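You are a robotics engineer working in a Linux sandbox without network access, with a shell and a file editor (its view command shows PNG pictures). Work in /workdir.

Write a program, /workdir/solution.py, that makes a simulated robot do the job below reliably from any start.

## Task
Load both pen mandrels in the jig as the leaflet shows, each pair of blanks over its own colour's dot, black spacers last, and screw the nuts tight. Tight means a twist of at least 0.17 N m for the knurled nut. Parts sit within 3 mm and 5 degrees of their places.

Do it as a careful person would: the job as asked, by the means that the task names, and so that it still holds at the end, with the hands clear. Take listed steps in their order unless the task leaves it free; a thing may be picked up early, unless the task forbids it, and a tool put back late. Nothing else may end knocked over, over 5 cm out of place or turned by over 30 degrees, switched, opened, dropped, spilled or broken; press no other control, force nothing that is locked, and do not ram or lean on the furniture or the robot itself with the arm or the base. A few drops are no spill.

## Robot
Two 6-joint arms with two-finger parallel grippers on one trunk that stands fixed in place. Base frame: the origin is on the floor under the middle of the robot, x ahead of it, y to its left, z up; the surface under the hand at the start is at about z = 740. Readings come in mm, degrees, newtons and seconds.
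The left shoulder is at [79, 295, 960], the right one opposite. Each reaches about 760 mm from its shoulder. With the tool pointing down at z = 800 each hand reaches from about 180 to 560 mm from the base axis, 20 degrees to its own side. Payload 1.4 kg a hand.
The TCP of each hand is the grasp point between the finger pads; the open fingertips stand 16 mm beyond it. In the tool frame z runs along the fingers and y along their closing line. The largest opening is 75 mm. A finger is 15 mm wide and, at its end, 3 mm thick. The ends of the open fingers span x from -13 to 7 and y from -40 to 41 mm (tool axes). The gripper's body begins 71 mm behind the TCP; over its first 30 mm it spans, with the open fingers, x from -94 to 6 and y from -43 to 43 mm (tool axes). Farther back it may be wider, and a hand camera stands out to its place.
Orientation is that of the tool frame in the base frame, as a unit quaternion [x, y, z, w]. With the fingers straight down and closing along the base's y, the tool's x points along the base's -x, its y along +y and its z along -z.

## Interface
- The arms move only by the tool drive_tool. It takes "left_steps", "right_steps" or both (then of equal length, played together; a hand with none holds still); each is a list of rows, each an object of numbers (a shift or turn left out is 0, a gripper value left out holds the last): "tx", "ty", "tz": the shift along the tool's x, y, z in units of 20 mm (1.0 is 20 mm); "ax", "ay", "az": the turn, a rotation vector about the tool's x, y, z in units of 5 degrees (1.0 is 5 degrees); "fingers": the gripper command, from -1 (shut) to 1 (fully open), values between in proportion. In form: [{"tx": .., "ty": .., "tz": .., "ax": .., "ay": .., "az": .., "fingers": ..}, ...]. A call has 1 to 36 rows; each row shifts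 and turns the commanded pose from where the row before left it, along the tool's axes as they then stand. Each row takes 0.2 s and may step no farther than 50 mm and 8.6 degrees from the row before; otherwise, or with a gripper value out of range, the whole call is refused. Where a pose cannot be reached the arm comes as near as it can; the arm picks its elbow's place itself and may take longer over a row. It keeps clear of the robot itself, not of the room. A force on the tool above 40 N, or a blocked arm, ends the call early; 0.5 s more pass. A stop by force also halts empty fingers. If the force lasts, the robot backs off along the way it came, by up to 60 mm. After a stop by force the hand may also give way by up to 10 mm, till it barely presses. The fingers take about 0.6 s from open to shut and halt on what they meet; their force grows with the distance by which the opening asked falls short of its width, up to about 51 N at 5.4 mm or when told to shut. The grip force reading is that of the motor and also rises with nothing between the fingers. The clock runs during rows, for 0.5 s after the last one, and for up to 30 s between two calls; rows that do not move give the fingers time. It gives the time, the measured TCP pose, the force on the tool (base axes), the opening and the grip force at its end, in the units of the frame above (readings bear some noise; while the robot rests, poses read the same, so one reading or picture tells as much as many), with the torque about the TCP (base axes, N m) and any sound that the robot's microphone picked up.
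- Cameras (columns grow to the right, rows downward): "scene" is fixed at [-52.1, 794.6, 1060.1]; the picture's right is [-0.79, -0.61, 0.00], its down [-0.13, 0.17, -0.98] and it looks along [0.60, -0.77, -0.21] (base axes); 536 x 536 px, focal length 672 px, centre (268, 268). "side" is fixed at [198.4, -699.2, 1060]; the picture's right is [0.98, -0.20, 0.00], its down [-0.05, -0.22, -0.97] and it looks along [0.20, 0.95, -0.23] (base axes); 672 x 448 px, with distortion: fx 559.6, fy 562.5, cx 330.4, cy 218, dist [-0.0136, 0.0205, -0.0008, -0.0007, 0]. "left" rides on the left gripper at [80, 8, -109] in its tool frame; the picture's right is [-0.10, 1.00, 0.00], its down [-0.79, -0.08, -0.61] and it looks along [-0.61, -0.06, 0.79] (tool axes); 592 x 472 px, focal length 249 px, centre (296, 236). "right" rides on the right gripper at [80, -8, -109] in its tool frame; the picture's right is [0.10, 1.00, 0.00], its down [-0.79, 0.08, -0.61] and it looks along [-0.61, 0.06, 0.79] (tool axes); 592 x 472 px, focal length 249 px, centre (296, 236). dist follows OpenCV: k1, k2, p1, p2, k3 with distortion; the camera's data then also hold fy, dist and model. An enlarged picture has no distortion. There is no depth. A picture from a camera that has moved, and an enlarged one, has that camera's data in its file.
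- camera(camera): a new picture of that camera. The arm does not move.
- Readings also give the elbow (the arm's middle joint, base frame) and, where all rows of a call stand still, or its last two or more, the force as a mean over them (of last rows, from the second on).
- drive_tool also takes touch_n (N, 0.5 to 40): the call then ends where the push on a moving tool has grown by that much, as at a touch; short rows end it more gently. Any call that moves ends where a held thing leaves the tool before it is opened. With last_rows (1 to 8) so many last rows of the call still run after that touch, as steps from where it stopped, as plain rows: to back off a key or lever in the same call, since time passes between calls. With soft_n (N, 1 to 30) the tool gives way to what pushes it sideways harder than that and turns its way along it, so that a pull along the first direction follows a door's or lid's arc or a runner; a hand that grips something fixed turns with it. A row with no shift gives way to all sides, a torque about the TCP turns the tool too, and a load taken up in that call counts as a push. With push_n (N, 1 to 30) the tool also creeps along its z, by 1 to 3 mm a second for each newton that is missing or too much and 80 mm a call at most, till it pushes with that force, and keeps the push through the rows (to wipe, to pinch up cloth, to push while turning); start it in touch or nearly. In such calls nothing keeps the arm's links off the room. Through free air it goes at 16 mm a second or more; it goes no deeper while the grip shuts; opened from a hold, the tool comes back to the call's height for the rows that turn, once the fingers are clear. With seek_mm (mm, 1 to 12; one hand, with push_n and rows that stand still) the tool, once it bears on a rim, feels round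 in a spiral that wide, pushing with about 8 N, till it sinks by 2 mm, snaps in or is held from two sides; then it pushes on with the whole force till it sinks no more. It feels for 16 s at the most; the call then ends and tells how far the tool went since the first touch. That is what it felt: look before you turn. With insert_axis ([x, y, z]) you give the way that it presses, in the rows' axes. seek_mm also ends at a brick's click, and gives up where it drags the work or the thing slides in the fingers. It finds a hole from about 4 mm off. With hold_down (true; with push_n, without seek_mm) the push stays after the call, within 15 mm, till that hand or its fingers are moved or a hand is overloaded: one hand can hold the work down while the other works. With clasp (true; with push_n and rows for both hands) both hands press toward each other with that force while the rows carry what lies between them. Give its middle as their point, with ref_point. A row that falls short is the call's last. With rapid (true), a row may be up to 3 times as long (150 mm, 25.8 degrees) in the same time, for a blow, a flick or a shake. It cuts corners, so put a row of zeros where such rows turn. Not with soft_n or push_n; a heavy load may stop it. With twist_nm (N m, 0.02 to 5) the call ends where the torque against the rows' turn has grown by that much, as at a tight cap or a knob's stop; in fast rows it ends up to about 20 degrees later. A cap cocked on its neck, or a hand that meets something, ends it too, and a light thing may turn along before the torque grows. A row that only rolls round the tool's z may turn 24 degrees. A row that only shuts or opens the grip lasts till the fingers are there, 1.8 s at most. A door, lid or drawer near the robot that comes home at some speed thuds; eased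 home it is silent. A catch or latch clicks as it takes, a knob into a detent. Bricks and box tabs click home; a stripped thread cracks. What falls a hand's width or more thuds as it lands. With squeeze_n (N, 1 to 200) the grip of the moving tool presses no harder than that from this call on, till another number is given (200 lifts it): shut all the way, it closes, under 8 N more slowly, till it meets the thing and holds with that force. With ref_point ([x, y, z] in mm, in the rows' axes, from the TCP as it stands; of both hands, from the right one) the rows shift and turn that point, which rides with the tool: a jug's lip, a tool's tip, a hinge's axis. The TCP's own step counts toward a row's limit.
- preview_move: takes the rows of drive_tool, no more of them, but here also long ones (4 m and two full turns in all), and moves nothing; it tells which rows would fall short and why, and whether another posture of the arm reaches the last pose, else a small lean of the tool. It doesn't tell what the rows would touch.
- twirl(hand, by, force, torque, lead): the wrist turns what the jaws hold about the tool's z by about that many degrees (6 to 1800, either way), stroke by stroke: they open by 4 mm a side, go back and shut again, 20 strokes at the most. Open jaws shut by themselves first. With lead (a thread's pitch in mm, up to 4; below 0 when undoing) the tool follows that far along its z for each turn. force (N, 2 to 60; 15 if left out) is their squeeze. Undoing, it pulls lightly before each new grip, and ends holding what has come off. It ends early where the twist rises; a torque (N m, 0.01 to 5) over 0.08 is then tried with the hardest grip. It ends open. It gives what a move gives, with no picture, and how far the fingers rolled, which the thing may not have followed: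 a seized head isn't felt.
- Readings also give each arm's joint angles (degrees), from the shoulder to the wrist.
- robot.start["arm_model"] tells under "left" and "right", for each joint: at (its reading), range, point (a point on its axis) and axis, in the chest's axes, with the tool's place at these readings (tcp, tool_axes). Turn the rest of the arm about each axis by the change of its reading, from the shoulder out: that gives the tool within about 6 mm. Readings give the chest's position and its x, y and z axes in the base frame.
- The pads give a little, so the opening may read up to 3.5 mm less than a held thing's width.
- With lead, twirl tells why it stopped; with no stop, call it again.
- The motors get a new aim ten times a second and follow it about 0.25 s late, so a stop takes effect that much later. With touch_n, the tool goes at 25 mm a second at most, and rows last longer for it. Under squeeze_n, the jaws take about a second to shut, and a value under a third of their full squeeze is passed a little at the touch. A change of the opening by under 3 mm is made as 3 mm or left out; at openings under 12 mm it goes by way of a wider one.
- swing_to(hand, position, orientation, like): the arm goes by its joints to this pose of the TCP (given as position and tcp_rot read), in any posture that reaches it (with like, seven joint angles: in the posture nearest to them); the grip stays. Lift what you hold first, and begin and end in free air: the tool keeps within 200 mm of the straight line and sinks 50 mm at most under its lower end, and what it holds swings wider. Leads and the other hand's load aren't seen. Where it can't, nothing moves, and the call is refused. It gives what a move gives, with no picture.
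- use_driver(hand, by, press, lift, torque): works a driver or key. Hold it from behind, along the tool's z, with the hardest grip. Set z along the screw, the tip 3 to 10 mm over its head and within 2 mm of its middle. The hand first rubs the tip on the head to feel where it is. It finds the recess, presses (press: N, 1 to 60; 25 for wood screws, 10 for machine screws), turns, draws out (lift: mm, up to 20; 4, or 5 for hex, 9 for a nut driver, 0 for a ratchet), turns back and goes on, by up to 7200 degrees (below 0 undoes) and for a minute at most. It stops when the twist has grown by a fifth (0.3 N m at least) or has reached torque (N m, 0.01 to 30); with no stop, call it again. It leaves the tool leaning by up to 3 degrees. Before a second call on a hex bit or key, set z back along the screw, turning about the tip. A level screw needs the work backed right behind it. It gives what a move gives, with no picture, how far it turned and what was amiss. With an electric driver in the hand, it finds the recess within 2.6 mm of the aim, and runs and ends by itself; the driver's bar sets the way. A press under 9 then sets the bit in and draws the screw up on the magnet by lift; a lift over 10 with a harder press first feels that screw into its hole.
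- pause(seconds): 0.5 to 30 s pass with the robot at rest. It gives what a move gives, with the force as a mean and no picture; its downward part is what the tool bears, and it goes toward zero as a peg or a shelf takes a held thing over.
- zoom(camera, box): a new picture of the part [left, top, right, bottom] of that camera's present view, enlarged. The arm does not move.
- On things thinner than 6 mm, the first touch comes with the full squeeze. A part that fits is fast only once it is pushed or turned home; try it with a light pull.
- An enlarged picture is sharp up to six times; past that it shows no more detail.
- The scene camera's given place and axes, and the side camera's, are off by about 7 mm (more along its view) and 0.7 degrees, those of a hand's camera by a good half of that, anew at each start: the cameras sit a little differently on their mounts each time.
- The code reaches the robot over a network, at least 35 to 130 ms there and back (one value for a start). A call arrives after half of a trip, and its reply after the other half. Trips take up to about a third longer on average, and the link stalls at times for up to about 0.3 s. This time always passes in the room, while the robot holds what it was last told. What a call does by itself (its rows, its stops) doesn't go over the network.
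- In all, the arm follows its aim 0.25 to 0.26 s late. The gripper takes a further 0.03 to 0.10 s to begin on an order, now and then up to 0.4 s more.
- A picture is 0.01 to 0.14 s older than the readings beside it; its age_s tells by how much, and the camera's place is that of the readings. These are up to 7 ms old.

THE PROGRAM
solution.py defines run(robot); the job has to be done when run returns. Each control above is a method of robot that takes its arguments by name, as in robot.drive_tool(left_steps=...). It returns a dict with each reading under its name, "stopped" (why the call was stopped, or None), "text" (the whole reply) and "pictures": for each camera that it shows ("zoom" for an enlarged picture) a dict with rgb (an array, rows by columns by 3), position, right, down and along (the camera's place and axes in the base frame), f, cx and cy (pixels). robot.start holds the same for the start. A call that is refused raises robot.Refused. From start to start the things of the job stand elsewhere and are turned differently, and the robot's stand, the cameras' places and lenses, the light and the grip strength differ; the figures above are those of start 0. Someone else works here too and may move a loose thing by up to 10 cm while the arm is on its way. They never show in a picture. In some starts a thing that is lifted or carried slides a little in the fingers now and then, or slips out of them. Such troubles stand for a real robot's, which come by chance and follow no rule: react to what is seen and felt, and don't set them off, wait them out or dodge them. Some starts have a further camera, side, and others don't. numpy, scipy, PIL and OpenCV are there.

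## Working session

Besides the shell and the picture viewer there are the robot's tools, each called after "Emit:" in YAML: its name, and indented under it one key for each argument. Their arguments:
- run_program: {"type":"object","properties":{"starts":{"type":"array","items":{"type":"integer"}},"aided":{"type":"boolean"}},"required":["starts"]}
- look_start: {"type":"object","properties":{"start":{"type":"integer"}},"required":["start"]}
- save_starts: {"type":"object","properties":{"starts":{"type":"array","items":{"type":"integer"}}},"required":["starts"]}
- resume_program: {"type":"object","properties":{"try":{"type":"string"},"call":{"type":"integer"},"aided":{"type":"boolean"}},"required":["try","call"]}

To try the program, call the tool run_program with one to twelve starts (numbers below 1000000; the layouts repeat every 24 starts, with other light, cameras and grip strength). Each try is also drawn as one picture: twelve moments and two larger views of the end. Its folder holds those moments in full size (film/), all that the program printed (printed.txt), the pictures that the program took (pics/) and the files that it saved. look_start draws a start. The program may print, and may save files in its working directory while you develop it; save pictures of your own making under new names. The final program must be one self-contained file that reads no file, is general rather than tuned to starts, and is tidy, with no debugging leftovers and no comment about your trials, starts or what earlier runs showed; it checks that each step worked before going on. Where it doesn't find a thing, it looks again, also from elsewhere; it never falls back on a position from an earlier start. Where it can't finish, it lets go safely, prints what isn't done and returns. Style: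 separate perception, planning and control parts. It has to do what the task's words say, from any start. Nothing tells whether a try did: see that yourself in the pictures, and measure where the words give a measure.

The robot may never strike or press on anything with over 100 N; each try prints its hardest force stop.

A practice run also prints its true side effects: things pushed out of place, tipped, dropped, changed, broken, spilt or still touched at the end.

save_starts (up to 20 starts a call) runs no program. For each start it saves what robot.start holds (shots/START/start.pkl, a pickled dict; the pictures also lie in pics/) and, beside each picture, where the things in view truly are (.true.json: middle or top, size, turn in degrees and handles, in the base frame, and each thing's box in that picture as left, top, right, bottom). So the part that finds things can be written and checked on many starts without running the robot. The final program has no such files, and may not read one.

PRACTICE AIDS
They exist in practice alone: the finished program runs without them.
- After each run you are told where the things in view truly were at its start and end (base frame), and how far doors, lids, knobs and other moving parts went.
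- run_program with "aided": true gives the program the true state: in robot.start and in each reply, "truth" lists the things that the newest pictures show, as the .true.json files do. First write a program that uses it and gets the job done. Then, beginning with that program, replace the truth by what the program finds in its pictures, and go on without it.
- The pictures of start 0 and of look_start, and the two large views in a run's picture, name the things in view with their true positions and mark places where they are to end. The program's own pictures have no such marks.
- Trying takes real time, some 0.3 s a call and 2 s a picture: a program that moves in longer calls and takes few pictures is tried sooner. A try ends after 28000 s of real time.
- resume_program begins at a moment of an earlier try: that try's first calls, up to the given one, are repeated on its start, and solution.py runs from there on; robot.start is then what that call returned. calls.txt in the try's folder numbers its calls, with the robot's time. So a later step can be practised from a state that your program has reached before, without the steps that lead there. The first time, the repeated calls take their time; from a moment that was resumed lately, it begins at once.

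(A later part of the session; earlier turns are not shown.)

Emit:
run_program:
  starts: [168,169,170,171,172,173,174,175,178,182,189,191]

```text
start 168: the program ran to its end; ended at 400 s after 190 calls; force stops 0; side effects: none; picture: runs/072_start168/film.png
truly, at the start (base frame, mm): pen mandrel middle [486.0, 350.0, 871.0], turned -90.0 degrees; steel bushing middle [390.0, 17.0, 745.0], turned -148.0 degrees; purple pen blank middle [404.0, 116.0, 765.0], turned -113.0 degrees; brass bushing middle [403.0, -38.0, 746.0], turned -87.0 degrees; purple pen blank middle [300.0, 341.0, 765.0], turned -142.0 degrees; steel bushing middle [318.0, -14.0, 745.0], turned 45.0 degrees; black spacer middle [289.0, -52.0, 748.0], turned -99.0 degrees; pen mandrel middle [554.0, 350.0, 871.0], turned -90.0 degrees; steel bushing middle [366.0, -24.0, 745.0], turned 74.0 degrees; yellow pen blank middle [395.0, 262.0, 765.0], turned 150.0 degrees; brass bushing middle [395.0, 177.0, 746.0], turned -77.0 degrees; yellow pen blank middle [338.0, 39.0, 765.0], turned -7.0 degrees; steel bushing middle [334.0, 80.0, 745.0], turned -108.0 degrees; black spacer middle [454.0, -39.0, 748.0], turned -95.0 degrees; knurled nut middle [298.0, -175.0, 745.0], turned 119.0 degrees; knurled nut middle [407.0, -80.0, 745.0], turned -141.0 degrees
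truly, at the end (base frame, mm): pen mandrel middle [339.0, 270.0, 751.0], turned 166.0 degrees; steel bushing middle [390.0, 17.0, 745.0], turned -148.0 degrees; purple pen blank middle [404.0, 116.0, 765.0], turned -113.0 degrees; brass bushing middle [403.0, -38.0, 746.0], turned -87.0 degrees; purple pen blank middle [300.0, 341.0, 765.0], turned -142.0 degrees; steel bushing middle [318.0, -14.0, 745.0], turned 45.0 degrees; black spacer middle [289.0, -52.0, 748.0], turned -99.0 degrees; pen mandrel middle [490.0, 45.0, 871.0], turned -150.0 degrees; steel bushing middle [366.0, -24.0, 745.0], turned 74.0 degrees; yellow pen blank middle [395.0, 262.0, 765.0], turned 150.0 degrees; brass bushing middle [374.0, 172.0, 746.0], turned -72.0 degrees; yellow pen blank middle [338.0, 39.0, 765.0], turned -7.0 degrees; steel bushing middle [334.0, 80.0, 745.0], turned -108.0 degrees; black spacer middle [454.0, -39.0, 748.0], turned -95.0 degrees; knurled nut middle [298.0, -175.0, 745.0], turned 119.0 degrees; knurled nut middle [407.0, -80.0, 745.0], turned -141.0 degrees
The job is not done: no hand can get at the next part.
calls 190 setbacks 2 t 400 real 583 [0, 1] [False, False]

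start 169: the program ran to its end; ended at 1342 s after 682 calls; force stops 0; side effects: pm centre2c is still touched; picture: runs/072_start169/film.png
truly, at the start (base frame, mm): pen mandrel middle [486.0, 250.0, 871.0], turned -90.0 degrees; steel bushing middle [405.0, -113.0, 745.0], turned -97.0 degrees; purple pen blank middle [593.0, 15.0, 765.0], turned -11.0 degrees; brass bushing middle [404.0, -44.0, 746.0], turned -16.0 degrees; purple pen blank middle [385.0, 220.0, 765.0], turned -44.0 degrees; steel bushing middle [393.0, 95.0, 745.0], turned 90.0 degrees; black spacer middle [444.0, -259.0, 748.0], turned 51.0 degrees; pen mandrel middle [554.0, 250.0, 871.0], turned -90.0 degrees; steel bushing middle [303.0, -62.0, 745.0], turned -12.0 degrees; yellow pen blank middle [443.0, -153.0, 765.0], turned 100.0 degrees; brass bushing middle [344.0, -154.0, 746.0], turned -154.0 degrees; yellow pen blank middle [405.0, 56.0, 765.0], turned -41.0 degrees; steel bushing middle [578.0, -23.0, 745.0], turned -145.0 degrees; black spacer middle [386.0, -186.0, 748.0], turned 126.0 degrees; knurled nut middle [435.0, -208.0, 745.0], turned -114.0 degrees; knurled nut middle [281.0, -286.0, 745.0], turned 158.0 degrees
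truly, at the end (base frame, mm): pen mandrel middle [490.0, 55.0, 871.0], turned -91.0 degrees; steel bushing middle [490.0, 55.0, 829.0], turned -78.0 degrees; purple pen blank middle [593.0, 15.0, 765.0], turned -11.0 degrees; brass bushing middle [403.0, -45.0, 746.0], turned -18.0 degrees; purple pen blank middle [490.0, 55.0, 860.0], turned 8.0 degrees; steel bushing middle [393.0, 95.0, 745.0], turned 90.0 degrees; black spacer middle [444.0, -259.0, 748.0], turned 51.0 degrees; pen mandrel middle [490.0, -55.0, 871.0], turned -150.0 degrees; steel bushing middle [490.0, -55.0, 829.0], turned -14.0 degrees; yellow pen blank middle [490.0, -55.0, 860.0], turned 99.0 degrees; brass bushing middle [99.0, -47.0, 147.0], turned -75.0 degrees; yellow pen blank middle [423.0, -36.0, 753.0], turned 14.0 degrees; steel bushing middle [578.0, -23.0, 745.0], turned -145.0 degrees; black spacer middle [386.0, -186.0, 748.0], turned 126.0 degrees; knurled nut middle [435.0, -208.0, 745.0], turned -114.0 degrees; knurled nut middle [281.0, -286.0, 745.0], turned 158.0 degrees
The job is not done: a thing is not found again (brass).
calls 682 setbacks 4 t 1342 real 1573 [3, 3] [False, False]

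start 170: the program ran to its end; ended at 2452 s after 1221 calls; force stops 0; side effects: none; picture: runs/072_start170/film.png
truly, at the start (base frame, mm): pen mandrel middle [436.0, 250.0, 871.0], turned -90.0 degrees; steel bushing middle [307.0, -233.0, 745.0], turned -101.0 degrees; purple pen blank middle [306.0, 4.0, 765.0], turned -99.0 degrees; brass bushing middle [552.0, 95.0, 746.0], turned -155.0 degrees; purple pen blank middle [369.0, 164.0, 765.0], turned -127.0 degrees; steel bushing middle [313.0, 54.0, 745.0], turned 170.0 degrees; black spacer middle [245.0, -203.0, 748.0], turned 44.0 degrees; pen mandrel middle [504.0, 250.0, 871.0], turned -90.0 degrees; steel bushing middle [597.0, -10.0, 745.0], turned 73.0 degrees; yellow pen blank middle [236.0, 223.0, 765.0], turned 7.0 degrees; brass bushing middle [429.0, -140.0, 746.0], turned -136.0 degrees; yellow pen blank middle [295.0, 164.0, 765.0], turned 106.0 degrees; steel bushing middle [523.0, -44.0, 745.0], turned 120.0 degrees; black spacer middle [351.0, -213.0, 748.0], turned 166.0 degrees; knurled nut middle [308.0, -171.0, 745.0], turned -172.0 degrees; knurled nut middle [560.0, -227.0, 745.0], turned -99.0 degrees
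truly, at the end (base frame, mm): pen mandrel middle [440.0, -55.0, 871.0], turned -154.0 degrees; steel bushing middle [440.0, 55.0, 829.0], turned -70.0 degrees; purple pen blank middle [440.0, 55.0, 922.0], turned 0.0 degrees; brass bushing middle [440.0, -55.0, 891.0], turned 157.0 degrees; purple pen blank middle [440.0, 55.0, 860.0], turned -89.0 degrees; steel bushing middle [440.0, -55.0, 829.0], turned 152.0 degrees; black spacer middle [440.0, -55.0, 966.0], turned 74.0 degrees; pen mandrel middle [440.0, 55.0, 870.0], turned -153.0 degrees; steel bushing middle [440.0, -55.0, 952.0], turned 49.0 degrees; yellow pen blank middle [440.0, -55.0, 922.0], turned -90.0 degrees; brass bushing middle [440.0, 55.0, 891.0], turned -112.0 degrees; yellow pen blank middle [440.0, -55.0, 860.0], turned 1.0 degrees; steel bushing middle [440.0, 55.0, 952.0], turned 67.0 degrees; black spacer middle [440.0, 55.0, 966.0], turned 159.0 degrees; knurled nut middle [440.0, 55.0, 979.0], turned -126.0 degrees; knurled nut middle [440.0, -55.0, 979.0], turned -158.0 degrees
Both mandrels are loaded and their nuts are tight.
calls 1221 setbacks 4 t 2452 real 2018 [8, 8] [True, True]

start 171: the program ran to its end; ended at 1833 s after 1008 calls; force stops 0; side effects: pm spacer2f on the floor; picture: runs/072_start171/film.png
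truly, at the start (base frame, mm): pen mandrel middle [486.0, 200.0, 871.0], turned -90.0 degrees; steel bushing middle [608.0, -274.0, 745.0], turned 39.0 degrees; purple pen blank middle [623.0, 215.0, 765.0], turned -19.0 degrees; brass bushing middle [594.0, 17.0, 746.0], turned -144.0 degrees; purple pen blank middle [522.0, 104.0, 765.0], turned -113.0 degrees; steel bushing middle [398.0, -51.0, 745.0], turned 32.0 degrees; black spacer middle [369.0, -306.0, 748.0], turned -65.0 degrees; pen mandrel middle [554.0, 200.0, 871.0], turned -90.0 degrees; steel bushing middle [634.0, 51.0, 745.0], turned -38.0 degrees; yellow pen blank middle [390.0, -99.0, 765.0], turned 171.0 degrees; brass bushing middle [276.0, -91.0, 746.0], turned -77.0 degrees; yellow pen blank middle [316.0, 188.0, 765.0], turned 6.0 degrees; steel bushing middle [441.0, -264.0, 745.0], turned 129.0 degrees; black spacer middle [569.0, -230.0, 748.0], turned 178.0 degrees; knurled nut middle [306.0, -233.0, 745.0], turned 23.0 degrees; knurled nut middle [422.0, -214.0, 745.0], turned 133.0 degrees
truly, at the end (base frame, mm): pen mandrel middle [490.0, -105.0, 871.0], turned -151.0 degrees; steel bushing middle [490.0, -105.0, 952.0], turned 51.0 degrees; purple pen blank middle [490.0, 5.0, 860.0], turned 5.0 degrees; brass bushing middle [490.0, -105.0, 891.0], turned -153.0 degrees; purple pen blank middle [490.0, 5.0, 922.0], turned -85.0 degrees; steel bushing middle [490.0, 5.0, 829.0], turned 51.0 degrees; black spacer middle [369.0, -306.0, 748.0], turned -65.0 degrees; pen mandrel middle [490.0, 5.0, 871.0], turned -87.0 degrees; steel bushing middle [490.0, 5.0, 952.0], turned -49.0 degrees; yellow pen blank middle [490.0, -105.0, 860.0], turned -175.0 degrees; brass bushing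 middle [490.0, 5.0, 891.0], turned -49.0 degrees; yellow pen blank middle [490.0, -105.0, 922.0], turned -84.0 degrees; steel bushing middle [490.0, -105.0, 829.0], turned 154.0 degrees; black spacer middle [543.0, -350.0, 7.0], turned 10.0 degrees; knurled nut middle [306.0, -233.0, 745.0], turned 23.0 degrees; knurled nut middle [422.0, -214.0, 745.0], turned 133.0 degrees
The job is not done: a thing is not found again (spacer).
calls 1008 setbacks 5 t 1833 real 1799 [6, 6] [False, False]

start 172: the program ran to its end; ended at 2129 s after 1070 calls; force stops 0; side effects: none; picture: runs/072_start172/film.png
truly, at the start (base frame, mm): pen mandrel middle [626.0, -202.0, 871.0], turned -135.0 degrees; steel bushing middle [580.0, -424.0, 745.0], turned -26.0 degrees; purple pen blank middle [337.0, -336.0, 765.0], turned -70.0 degrees; brass bushing middle [433.0, -528.0, 746.0], turned 165.0 degrees; purple pen blank middle [396.0, -169.0, 765.0], turned -123.0 degrees; steel bushing middle [306.0, -609.0, 745.0], turned -179.0 degrees; black spacer middle [241.0, -305.0, 748.0], turned -176.0 degrees; pen mandrel middle [675.0, -250.0, 871.0], turned -135.0 degrees; steel bushing middle [354.0, -463.0, 745.0], turned -74.0 degrees; yellow pen blank middle [395.0, -575.0, 765.0], turned 126.0 degrees; brass bushing middle [421.0, -265.0, 746.0], turned -164.0 degrees; yellow pen blank middle [423.0, -124.0, 765.0], turned 116.0 degrees; steel bushing middle [334.0, -491.0, 745.0], turned -65.0 degrees; black spacer middle [354.0, -292.0, 748.0], turned -80.0 degrees; knurled nut middle [301.0, -549.0, 745.0], turned -99.0 degrees; knurled nut middle [493.0, -462.0, 745.0], turned 28.0 degrees
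truly, at the end (base frame, mm): pen mandrel middle [491.0, -343.0, 871.0], turned -139.0 degrees; steel bushing middle [414.0, -421.0, 952.0], turned -107.0 degrees; purple pen blank middle [491.0, -343.0, 860.0], turned -135.0 degrees; brass bushing middle [491.0, -343.0, 891.0], turned 172.0 degrees; purple pen blank middle [491.0, -343.0, 922.0], turned 134.0 degrees; steel bushing middle [491.0, -343.0, 952.0], turned -145.0 degrees; black spacer middle [414.0, -421.0, 966.0], turned -118.0 degrees; pen mandrel middle [414.0, -421.0, 870.0], turned -139.0 degrees; steel bushing middle [414.0, -421.0, 829.0], turned -64.0 degrees; yellow pen blank middle [414.0, -421.0, 860.0], turned 138.0 degrees; brass bushing middle [414.0, -421.0, 891.0], turned -177.0 degrees; yellow pen blank middle [414.0, -421.0, 922.0], turned 45.0 degrees; steel bushing middle [491.0, -343.0, 829.0], turned -67.0 degrees; black spacer middle [491.0, -343.0, 966.0], turned -83.0 degrees; knurled nut middle [491.0, -343.0, 979.0], turned -43.0 degrees; knurled nut middle [414.0, -421.0, 979.0], turned -34.0 degrees
Both mandrels are loaded and their nuts are tight.
calls 1070 setbacks 4 t 2129 real 1969 [8, 8] [True, True]

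start 173: the program ran to its end; ended at 2652 s after 1325 calls; force stops 0; side effects: none; picture: runs/072_start173/film.png
truly, at the start (base frame, mm): pen mandrel middle [486.0, 200.0, 871.0], turned -90.0 degrees; steel bushing middle [592.0, -183.0, 745.0], turned -151.0 degrees; purple pen blank middle [324.0, -73.0, 765.0], turned 102.0 degrees; brass bushing middle [387.0, -93.0, 746.0], turned -80.0 degrees; purple pen blank middle [413.0, 134.0, 765.0], turned 61.0 degrees; steel bushing middle [573.0, 30.0, 745.0], turned 22.0 degrees; black spacer middle [336.0, -294.0, 748.0], turned 31.0 degrees; pen mandrel middle [554.0, 200.0, 871.0], turned -90.0 degrees; steel bushing middle [399.0, 22.0, 745.0], turned -27.0 degrees; yellow pen blank middle [325.0, 201.0, 765.0], turned 143.0 degrees; brass bushing middle [366.0, -39.0, 746.0], turned -163.0 degrees; yellow pen blank middle [547.0, 278.0, 765.0], turned 120.0 degrees; steel bushing middle [470.0, -206.0, 745.0], turned 174.0 degrees; black spacer middle [294.0, -115.0, 748.0], turned 64.0 degrees; knurled nut middle [427.0, -306.0, 745.0], turned -51.0 degrees; knurled nut middle [584.0, -109.0, 745.0], turned 103.0 degrees
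truly, at the end (base frame, mm): pen mandrel middle [490.0, -105.0, 870.0], turned -153.0 degrees; steel bushing middle [490.0, -105.0, 952.0], turned -146.0 degrees; purple pen blank middle [490.0, 5.0, 860.0], turned -179.0 degrees; brass bushing middle [490.0, -105.0, 891.0], turned -97.0 degrees; purple pen blank middle [490.0, 5.0, 922.0], turned 90.0 degrees; steel bushing middle [490.0, 5.0, 952.0], turned 16.0 degrees; black spacer middle [490.0, -105.0, 966.0], turned 79.0 degrees; pen mandrel middle [490.0, 5.0, 870.0], turned -94.0 degrees; steel bushing middle [490.0, 5.0, 829.0], turned -14.0 degrees; yellow pen blank middle [490.0, -105.0, 860.0], turned 91.0 degrees; brass bushing middle [490.0, 5.0, 891.0], turned -174.0 degrees; yellow pen blank middle [490.0, -105.0, 922.0], turned -91.0 degrees; black spacer middle [490.0, 5.0, 966.0], turned 84.0 degrees; knurled nut middle [490.0, -105.0, 979.0], turned 21.0 degrees; knurled nut middle [490.0, 5.0, 979.0], turned 49.0 degrees; wooden apple middle [350.0, 560.0, 769.0], turned 90.0 degrees
Both mandrels are loaded and their nuts are tight.
calls 1325 setbacks 4 t 2652 real 2166 [8, 8] [True, True]

start 174: the program ran to its end; ended at 951 s after 515 calls; force stops 0; side effects: none; picture: runs/072_start174/film.png
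truly, at the start (base frame, mm): pen mandrel middle [486.0, 200.0, 871.0], turned -90.0 degrees; steel bushing middle [524.0, 82.0, 745.0], turned 88.0 degrees; purple pen blank middle [477.0, 96.0, 765.0], turned 114.0 degrees; brass bushing middle [502.0, -295.0, 746.0], turned -108.0 degrees; purple pen blank middle [567.0, 129.0, 765.0], turned 46.0 degrees; steel bushing middle [618.0, -115.0, 745.0], turned 176.0 degrees; black spacer middle [363.0, -208.0, 748.0], turned 107.0 degrees; pen mandrel middle [554.0, 200.0, 871.0], turned -90.0 degrees; steel bushing middle [648.0, -230.0, 745.0], turned 158.0 degrees; yellow pen blank middle [297.0, -7.0, 765.0], turned -131.0 degrees; brass bushing middle [576.0, -169.0, 746.0], turned -72.0 degrees; yellow pen blank middle [423.0, 246.0, 765.0], turned -94.0 degrees; steel bushing middle [417.0, -174.0, 745.0], turned -51.0 degrees; black spacer middle [584.0, -41.0, 748.0], turned 139.0 degrees; knurled nut middle [362.0, -141.0, 745.0], turned 120.0 degrees; knurled nut middle [394.0, -55.0, 745.0], turned 96.0 degrees
truly, at the end (base frame, mm): pen mandrel middle [490.0, 5.0, 871.0], turned -92.0 degrees; steel bushing middle [524.0, 82.0, 745.0], turned 88.0 degrees; purple pen blank middle [490.0, 5.0, 860.0], turned 95.0 degrees; brass bushing middle [663.0, -51.0, 746.0], turned -155.0 degrees; purple pen blank middle [567.0, 129.0, 765.0], turned 46.0 degrees; steel bushing middle [490.0, 5.0, 829.0], turned -175.0 degrees; black spacer middle [363.0, -208.0, 748.0], turned 107.0 degrees; pen mandrel middle [490.0, -104.0, 871.0], turned -150.0 degrees; steel bushing middle [648.0, -230.0, 745.0], turned 158.0 degrees; yellow pen blank middle [490.0, -104.0, 860.0], turned -174.0 degrees; brass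 bushing middle [490.0, -104.0, 891.0], turned -80.0 degrees; yellow pen blank middle [423.0, 246.0, 765.0], turned -94.0 degrees; steel bushing middle [490.0, -105.0, 829.0], turned -43.0 degrees; black spacer middle [379.0, 14.0, 748.0], turned 119.0 degrees; knurled nut middle [362.0, -141.0, 745.0], turned 120.0 degrees; knurled nut middle [394.0, -55.0, 745.0], turned 96.0 degrees
The job is not done: no hand can get at the next part.
calls 515 setbacks 4 t 950 real 987 [3, 4] [False, False]

start 175: the program ran to its end; ended at 2599 s after 1313 calls; force stops 0; side effects: none; picture: runs/072_start175/film.png
truly, at the start (base frame, mm): pen mandrel middle [436.0, 200.0, 871.0], turned -90.0 degrees; steel bushing middle [564.0, -232.0, 745.0], turned 40.0 degrees; purple pen blank middle [298.0, 67.0, 765.0], turned 80.0 degrees; brass bushing middle [528.0, 49.0, 746.0], turned 37.0 degrees; purple pen blank middle [341.0, -163.0, 765.0], turned -99.0 degrees; steel bushing middle [248.0, 154.0, 745.0], turned 144.0 degrees; black spacer middle [351.0, -307.0, 748.0], turned 100.0 degrees; pen mandrel middle [504.0, 200.0, 871.0], turned -90.0 degrees; steel bushing middle [299.0, -27.0, 745.0], turned -40.0 degrees; yellow pen blank middle [293.0, 115.0, 765.0], turned 123.0 degrees; brass bushing middle [304.0, -302.0, 746.0], turned -123.0 degrees; yellow pen blank middle [544.0, -20.0, 765.0], turned 178.0 degrees; steel bushing middle [286.0, -78.0, 745.0], turned -7.0 degrees; black spacer middle [352.0, -118.0, 748.0], turned 58.0 degrees; knurled nut middle [258.0, -118.0, 745.0], turned 78.0 degrees; knurled nut middle [523.0, -178.0, 745.0], turned 153.0 degrees
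truly, at the end (base frame, mm): pen mandrel middle [440.0, -105.0, 870.0], turned -154.0 degrees; steel bushing middle [440.0, -105.0, 829.0], turned 57.0 degrees; purple pen blank middle [440.0, 5.0, 922.0], turned 0.0 degrees; brass bushing middle [440.0, -105.0, 891.0], turned 85.0 degrees; purple pen blank middle [440.0, 5.0, 860.0], turned -178.0 degrees; steel bushing middle [440.0, -105.0, 952.0], turned 88.0 degrees; black spacer middle [440.0, -105.0, 966.0], turned 88.0 degrees; pen mandrel middle [440.0, 5.0, 871.0], turned -153.0 degrees; steel bushing middle [440.0, 5.0, 952.0], turned -53.0 degrees; yellow pen blank middle [440.0, -105.0, 922.0], turned 179.0 degrees; brass bushing middle [440.0, 5.0, 891.0], turned -123.0 degrees; yellow pen blank middle [440.0, -105.0, 860.0], turned 90.0 degrees; steel bushing middle [440.0, 5.0, 829.0], turned 4.0 degrees; black spacer middle [440.0, 5.0, 966.0], turned 65.0 degrees; knurled nut middle [440.0, 5.0, 979.0], turned 118.0 degrees; knurled nut middle [440.0, -105.0, 979.0], turned 175.0 degrees
Both mandrels are loaded and their nuts are tight.
calls 1313 setbacks 6 t 2599 real 2062 [8, 8] [True, True]

start 178: the program ran to its end; ended at 2762 s after 1400 calls; force stops 0; side effects: none; picture: runs/072_start178/film.png
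truly, at the start (base frame, mm): pen mandrel middle [536.0, 300.0, 871.0], turned -90.0 degrees; steel bushing middle [412.0, -55.0, 745.0], turned 156.0 degrees; purple pen blank middle [391.0, 221.0, 765.0], turned -135.0 degrees; brass bushing middle [491.0, -121.0, 746.0], turned -13.0 degrees; purple pen blank middle [439.0, 342.0, 765.0], turned 117.0 degrees; steel bushing middle [397.0, -133.0, 745.0], turned -35.0 degrees; black spacer middle [458.0, -78.0, 748.0], turned -97.0 degrees; pen mandrel middle [604.0, 300.0, 871.0], turned -90.0 degrees; steel bushing middle [415.0, -17.0, 745.0], turned 154.0 degrees; yellow pen blank middle [381.0, 106.0, 765.0], turned -117.0 degrees; brass bushing middle [362.0, -123.0, 746.0], turned 67.0 degrees; yellow pen blank middle [377.0, 312.0, 765.0], turned -174.0 degrees; steel bushing middle [603.0, -93.0, 745.0], turned -145.0 degrees; black spacer middle [631.0, 54.0, 748.0], turned 119.0 degrees; knurled nut middle [434.0, -210.0, 745.0], turned -6.0 degrees; knurled nut middle [548.0, 211.0, 745.0], turned -123.0 degrees
truly, at the end (base frame, mm): pen mandrel middle [540.0, 105.0, 871.0], turned -94.0 degrees; steel bushing middle [540.0, 105.0, 829.0], turned 178.0 degrees; purple pen blank middle [540.0, 105.0, 860.0], turned -92.0 degrees; brass bushing middle [540.0, -5.0, 891.0], turned -17.0 degrees; purple pen blank middle [540.0, 105.0, 922.0], turned 89.0 degrees; steel bushing middle [540.0, -5.0, 829.0], turned -27.0 degrees; black spacer middle [540.0, -5.0, 966.0], turned -79.0 degrees; pen mandrel middle [540.0, -5.0, 870.0], turned -94.0 degrees; steel bushing middle [540.0, 105.0, 952.0], turned -59.0 degrees; yellow pen blank middle [540.0, -5.0, 922.0], turned -74.0 degrees; brass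 bushing middle [540.0, 105.0, 891.0], turned 136.0 degrees; yellow pen blank middle [540.0, -5.0, 860.0], turned -179.0 degrees; steel bushing middle [540.0, -5.0, 952.0], turned -123.0 degrees; black spacer middle [540.0, 105.0, 966.0], turned 81.0 degrees; knurled nut middle [540.0, -5.0, 979.0], turned -26.0 degrees; knurled nut middle [540.0, 105.0, 979.0], turned -158.0 degrees
Both mandrels are loaded and their nuts are tight.
calls 1400 setbacks 4 t 2762 real 2653 [8, 8] [True, True]

start 182: the program ran to its end; ended at 2878 s after 1407 calls; force stops 0; side effects: none; picture: runs/072_start182/film.png
truly, at the start (base frame, mm): pen mandrel middle [536.0, 300.0, 871.0], turned -90.0 degrees; steel bushing middle [619.0, -21.0, 745.0], turned -111.0 degrees; purple pen blank middle [388.0, 99.0, 765.0], turned -148.0 degrees; brass bushing middle [446.0, 132.0, 746.0], turned -156.0 degrees; purple pen blank middle [634.0, 128.0, 765.0], turned -169.0 degrees; steel bushing middle [449.0, 97.0, 745.0], turned 26.0 degrees; black spacer middle [384.0, -14.0, 748.0], turned -54.0 degrees; pen mandrel middle [604.0, 300.0, 871.0], turned -90.0 degrees; steel bushing middle [728.0, -180.0, 745.0], turned 34.0 degrees; yellow pen blank middle [438.0, 172.0, 765.0], turned -139.0 degrees; brass bushing middle [679.0, 67.0, 746.0], turned 155.0 degrees; yellow pen blank middle [661.0, 186.0, 765.0], turned -139.0 degrees; steel bushing middle [477.0, -166.0, 745.0], turned -174.0 degrees; black spacer middle [449.0, 247.0, 748.0], turned -73.0 degrees; knurled nut middle [360.0, -196.0, 745.0], turned -163.0 degrees; knurled nut middle [439.0, 24.0, 745.0], turned 132.0 degrees
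truly, at the end (base frame, mm): pen mandrel middle [540.0, 105.0, 871.0], turned -93.0 degrees; steel bushing middle [540.0, 105.0, 829.0], turned -101.0 degrees; purple pen blank middle [540.0, 105.0, 860.0], turned -86.0 degrees; brass bushing middle [540.0, 105.0, 891.0], turned -146.0 degrees; purple pen blank middle [540.0, 105.0, 922.0], turned -89.0 degrees; steel bushing middle [540.0, -5.0, 829.0], turned -26.0 degrees; black spacer middle [540.0, 105.0, 966.0], turned -41.0 degrees; pen mandrel middle [540.0, -5.0, 871.0], turned -93.0 degrees; steel bushing middle [540.0, 105.0, 952.0], turned 78.0 degrees; yellow pen blank middle [540.0, -5.0, 860.0], turned -180.0 degrees; brass bushing middle [540.0, -5.0, 891.0], turned -179.0 degrees; yellow pen blank middle [540.0, -5.0, 922.0], turned 92.0 degrees; steel bushing middle [540.0, -5.0, 952.0], turned 148.0 degrees; black spacer middle [540.0, -5.0, 966.0], turned -134.0 degrees; knurled nut middle [540.0, -5.0, 979.0], turned -173.0 degrees; knurled nut middle [540.0, 105.0, 979.0], turned 179.0 degrees
Both mandrels are loaded and their nuts are tight.
calls 1407 setbacks 5 t 2878 real 2389 [8, 8] [True, True]

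start 189: the program ran to its end; ended at 1269 s after 597 calls; force stops 0; side effects: pm blank2d on the floor; picture: runs/072_start189/film.png
truly, at the start (base frame, mm): pen mandrel middle [436.0, 300.0, 871.0], turned -90.0 degrees; steel bushing middle [432.0, -157.0, 745.0], turned -42.0 degrees; purple pen blank middle [570.0, 11.0, 765.0], turned -150.0 degrees; brass bushing middle [360.0, -122.0, 746.0], turned 167.0 degrees; purple pen blank middle [571.0, 63.0, 765.0], turned -169.0 degrees; steel bushing middle [389.0, 236.0, 745.0], turned 164.0 degrees; black spacer middle [368.0, -50.0, 748.0], turned -149.0 degrees; pen mandrel middle [504.0, 300.0, 871.0], turned -90.0 degrees; steel bushing middle [488.0, -83.0, 745.0], turned 105.0 degrees; yellow pen blank middle [531.0, 71.0, 765.0], turned -141.0 degrees; brass bushing middle [331.0, 114.0, 746.0], turned -61.0 degrees; yellow pen blank middle [300.0, 33.0, 765.0], turned -54.0 degrees; steel bushing middle [545.0, -36.0, 745.0], turned 13.0 degrees; black spacer middle [272.0, -45.0, 748.0], turned -60.0 degrees; knurled nut middle [328.0, -165.0, 745.0], turned -24.0 degrees; knurled nut middle [223.0, -229.0, 745.0], turned 112.0 degrees
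truly, at the end (base frame, mm): pen mandrel middle [440.0, 105.0, 871.0], turned 150.0 degrees; steel bushing middle [440.0, -5.0, 829.0], turned -23.0 degrees; purple pen blank middle [570.0, 11.0, 765.0], turned -150.0 degrees; brass bushing middle [360.0, -122.0, 746.0], turned 167.0 degrees; purple pen blank middle [571.0, 63.0, 765.0], turned -169.0 degrees; steel bushing middle [440.0, 105.0, 829.0], turned 122.0 degrees; black spacer middle [368.0, -50.0, 748.0], turned -149.0 degrees; pen mandrel middle [440.0, -5.0, 871.0], turned -149.0 degrees; steel bushing middle [488.0, -83.0, 745.0], turned 105.0 degrees; yellow pen blank middle [531.0, 71.0, 765.0], turned -141.0 degrees; brass bushing middle [331.0, 114.0, 746.0], turned -61.0 degrees; yellow pen blank middle [635.0, 16.0, 10.0], turned 150.0 degrees; steel bushing middle [545.0, -36.0, 745.0], turned 13.0 degrees; black spacer middle [272.0, -45.0, 748.0], turned -60.0 degrees; knurled nut middle [328.0, -165.0, 745.0], turned -24.0 degrees; knurled nut middle [223.0, -229.0, 745.0], turned 112.0 degrees
The job is not done: a thing is not found again (yellow).
calls 597 setbacks 3 t 1269 real 1582 [2, 2] [False, False]

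start 191: the program ran to its end; ended at 2917 s after 1545 calls; force stops 0; side effects: none; picture: runs/072_start191/film.png
truly, at the start (base frame, mm): pen mandrel middle [536.0, 300.0, 871.0], turned -90.0 degrees; steel bushing middle [663.0, -193.0, 745.0], turned -109.0 degrees; purple pen blank middle [561.0, 207.0, 765.0], turned 54.0 degrees; brass bushing middle [389.0, 72.0, 746.0], turned 102.0 degrees; purple pen blank middle [689.0, 116.0, 765.0], turned 57.0 degrees; steel bushing middle [637.0, 99.0, 745.0], turned -63.0 degrees; black spacer middle [464.0, -76.0, 748.0], turned -164.0 degrees; pen mandrel middle [604.0, 300.0, 871.0], turned -90.0 degrees; steel bushing middle [370.0, -109.0, 745.0], turned -176.0 degrees; yellow pen blank middle [445.0, 243.0, 765.0], turned 129.0 degrees; brass bushing middle [423.0, 103.0, 746.0], turned -171.0 degrees; yellow pen blank middle [730.0, 327.0, 765.0], turned 57.0 degrees; steel bushing middle [515.0, -114.0, 745.0], turned -80.0 degrees; black spacer middle [611.0, -63.0, 748.0], turned 12.0 degrees; knurled nut middle [546.0, -232.0, 745.0], turned 117.0 degrees; knurled nut middle [349.0, -19.0, 745.0], turned -94.0 degrees
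truly, at the end (base frame, mm): pen mandrel middle [540.0, 105.0, 871.0], turned -93.0 degrees; steel bushing middle [540.0, 106.0, 952.0], turned -46.0 degrees; purple pen blank middle [540.0, 106.0, 860.0], turned 93.0 degrees; brass bushing middle [540.0, 105.0, 891.0], turned 119.0 degrees; purple pen blank middle [540.0, 105.0, 922.0], turned 91.0 degrees; steel bushing middle [540.0, -5.0, 829.0], turned -56.0 degrees; black spacer middle [540.0, 106.0, 966.0], turned 165.0 degrees; pen mandrel middle [540.0, -5.0, 871.0], turned -154.0 degrees; steel bushing middle [540.0, 105.0, 829.0], turned -131.0 degrees; yellow pen blank middle [540.0, -5.0, 860.0], turned -171.0 degrees; brass bushing middle [540.0, -5.0, 891.0], turned -171.0 degrees; yellow pen blank middle [540.0, -5.0, 922.0], turned 12.0 degrees; steel bushing middle [540.0, -5.0, 952.0], turned -64.0 degrees; black spacer middle [540.0, -5.0, 966.0], turned 15.0 degrees; knurled nut middle [540.0, -5.0, 979.0], turned 133.0 degrees; knurled nut middle [540.0, 105.0, 979.0], turned -79.0 degrees
Both mandrels are loaded and their nuts are tight.
calls 1545 setbacks 5 t 2917 real 2449 [8, 8] [True, True]
```

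```bash
cd /workdir; df -h . | tail -1; wc -l src/*; for s in 168 174; do echo == $s; tail -30 runs/072_start$s/detail.txt | cut -c1-260; done
```

```text
/dev/vda        252G   59G   23G  73% /
   221 src/a_base.py
   839 src/b_perception.py
   214 src/c_calibration.py
   822 src/d_planning.py
   283 src/e_control.py
   185 src/f_survey.py
   587 src/g_skills.py
   148 src/h_job.py
  3299 total
== 168
   load [ 0. -0.  0.] [-0.1 -0.1  0.3] 0.76
   load [-0.1  0.2  0.1] [ 0.1 -0.   0.4] 0.74
   INJECT mandrel [433. 164. 963.] call 106 
   !1 deliver insert_mandrel find_socket carry travel glide glide drive call 108 see 11 gap [0.0, 75.1]
Setback: the held thing left (on purpose).
   review 2 [('mandrel', array([377., 232., 751.]), True, 48, 0.78)] []
  > mandrel [548. 352.] l tilt 62 lean 0.0 askew 0.0 az 200.0 320.0 cost 5.1 yellow call 130 see 102 t 296
   load [1.  0.1 1.4] [-0.1 -0.1 -0.7] 0.86
   load [ 0.2  0.1 -0. ] [-0.   0.1 -0.1] 0.78
   load [ 0.1 -0.  -0. ] [-0.   0.1 -0.2] 0.79
   load [-0.2  0.2  0.1] [ 0.1 -0.   0.8] 0.76
   load [ 0.1  0.1 -0. ] [ 0.  -0.1 -0.5] 0.79
   load [-0.2  0.1  0.1] [-0.1 -0.1 -0.1] 0.78
   load [ 0.  -0.1  0. ] [-0.1 -0.   0.2] 0.81
   load [-0.  0. -0.] [0.  0.  0.1] 0.76
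   load [ 0.1 -0.2 -0. ] [-0.1 -0.  -0.2] 0.79
   load [0.  0.2 0. ] [ 0.1 -0.1  0.2] 0.78
   load [-0.1 -0.1 -0. ] [-0.1  0.   0.1] 0.82
   load [-0.1  0.2 -0. ] [ 0.2  0.1 -0.3] 0.79
   load [ 0.1 -0.   0. ] [-0.1 -0.1  0.3] 0.81
   load [ 0.2 -0.2  0. ] [-0.1 -0.1 -0.5] 0.80
   load [-0.2  0.2 -0. ] [0.1 0.1 0.1] 0.77
   load [-0.1  0.1  0. ] [0.  0.  0.1] 0.78
   load [-0.1  0.1 -0. ] [0.1 0.1 0.5] 0.78
   stand 0 [-0.3 -0.1  0.3] 0.77
   !2  call 185 see 124 gap [20.6, 75.1]
The job is not done: no hand can get at the next part.
The purple side still lacks: mandrel, steel, blank, brass, blank, steel, spacer, nut.
The yellow side still lacks: steel, blank, brass, blank, steel, spacer, nut.
calls 190 setbacks 2 t 400 real 583 [0, 1] [False, False]
== 174
   pick [ 0.13 -0.38  0.14]
   load [ 0.  -0.3 -0.3] [-0.1 -0.5  0. ] 0.92
   load [-0.  0. -0.] [0. 0. 0.] 0.97
   tip [-0.88  1.28  1.98] [ 0.1 -1.4 -0.2  1.6  0.2] 0.51
   engage -0.4 [ 0.08 -0.13 -6.6 ]
   apart 0.6
   lowered 129 of 155 [-1.1 -0.7 -1. ]
   seated 0.80 [-0.49 -0.24  0.19] yaw 5
   blank at 5.3
  > brass [ 524. -286.] r tilt 45 lean 0.0 askew 0.0 az 0.0 20.0 cost 4.9 yellow call 439 see 128 t 804
   pick [ 0.61 -0.67  0.31]
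   load [-0.1  0.1  0.1] [-0. -0. -0.] 0.73
   INJECT brass [ 503.  -97. 1051.] call 457 
   !3 deliver thread_part engage carry travel follow glide glide drive call 459 see 132 gap [32.9, 0.0]
Setback: the held thing left (on purpose).
   review 2 [('brass', array([679., -37., 746.]), False, 0, 0.9)] []
  > brass [ 595. -159.] r tilt 45 lean 0.0 askew 0.0 az 30.0 20.0 cost 5.3 yellow call 479 see 145 t 878
   pick [-0.53  0.3   0.47]
   load [0.  0.1 0.2] [-0.  0. -0.] 0.74
   load [-0.  -0.1 -0. ] [-0.  0. -0.] 0.75
   tip [-0.52  0.07  0.11] [-0.5 -0.5  0.6  0.2] 0.64
   engage -0.4 [-0.27  0.25 -8.89]
   apart 1.1
   lowered 101 of 105 [-1.1  0.3  0.1]
   seated 0.64 [-0.03 -0.53 -0.69] yaw -10
   !4  call 511 see 155 gap [32.9, 29.8]
The job is not done: no hand can get at the next part.
The purple side still lacks: brass, blank, steel, spacer, nut.
The yellow side still lacks: blank, steel, spacer, nut.
calls 515 setbacks 4 t 950 real 987 [3, 4] [False, False]
```

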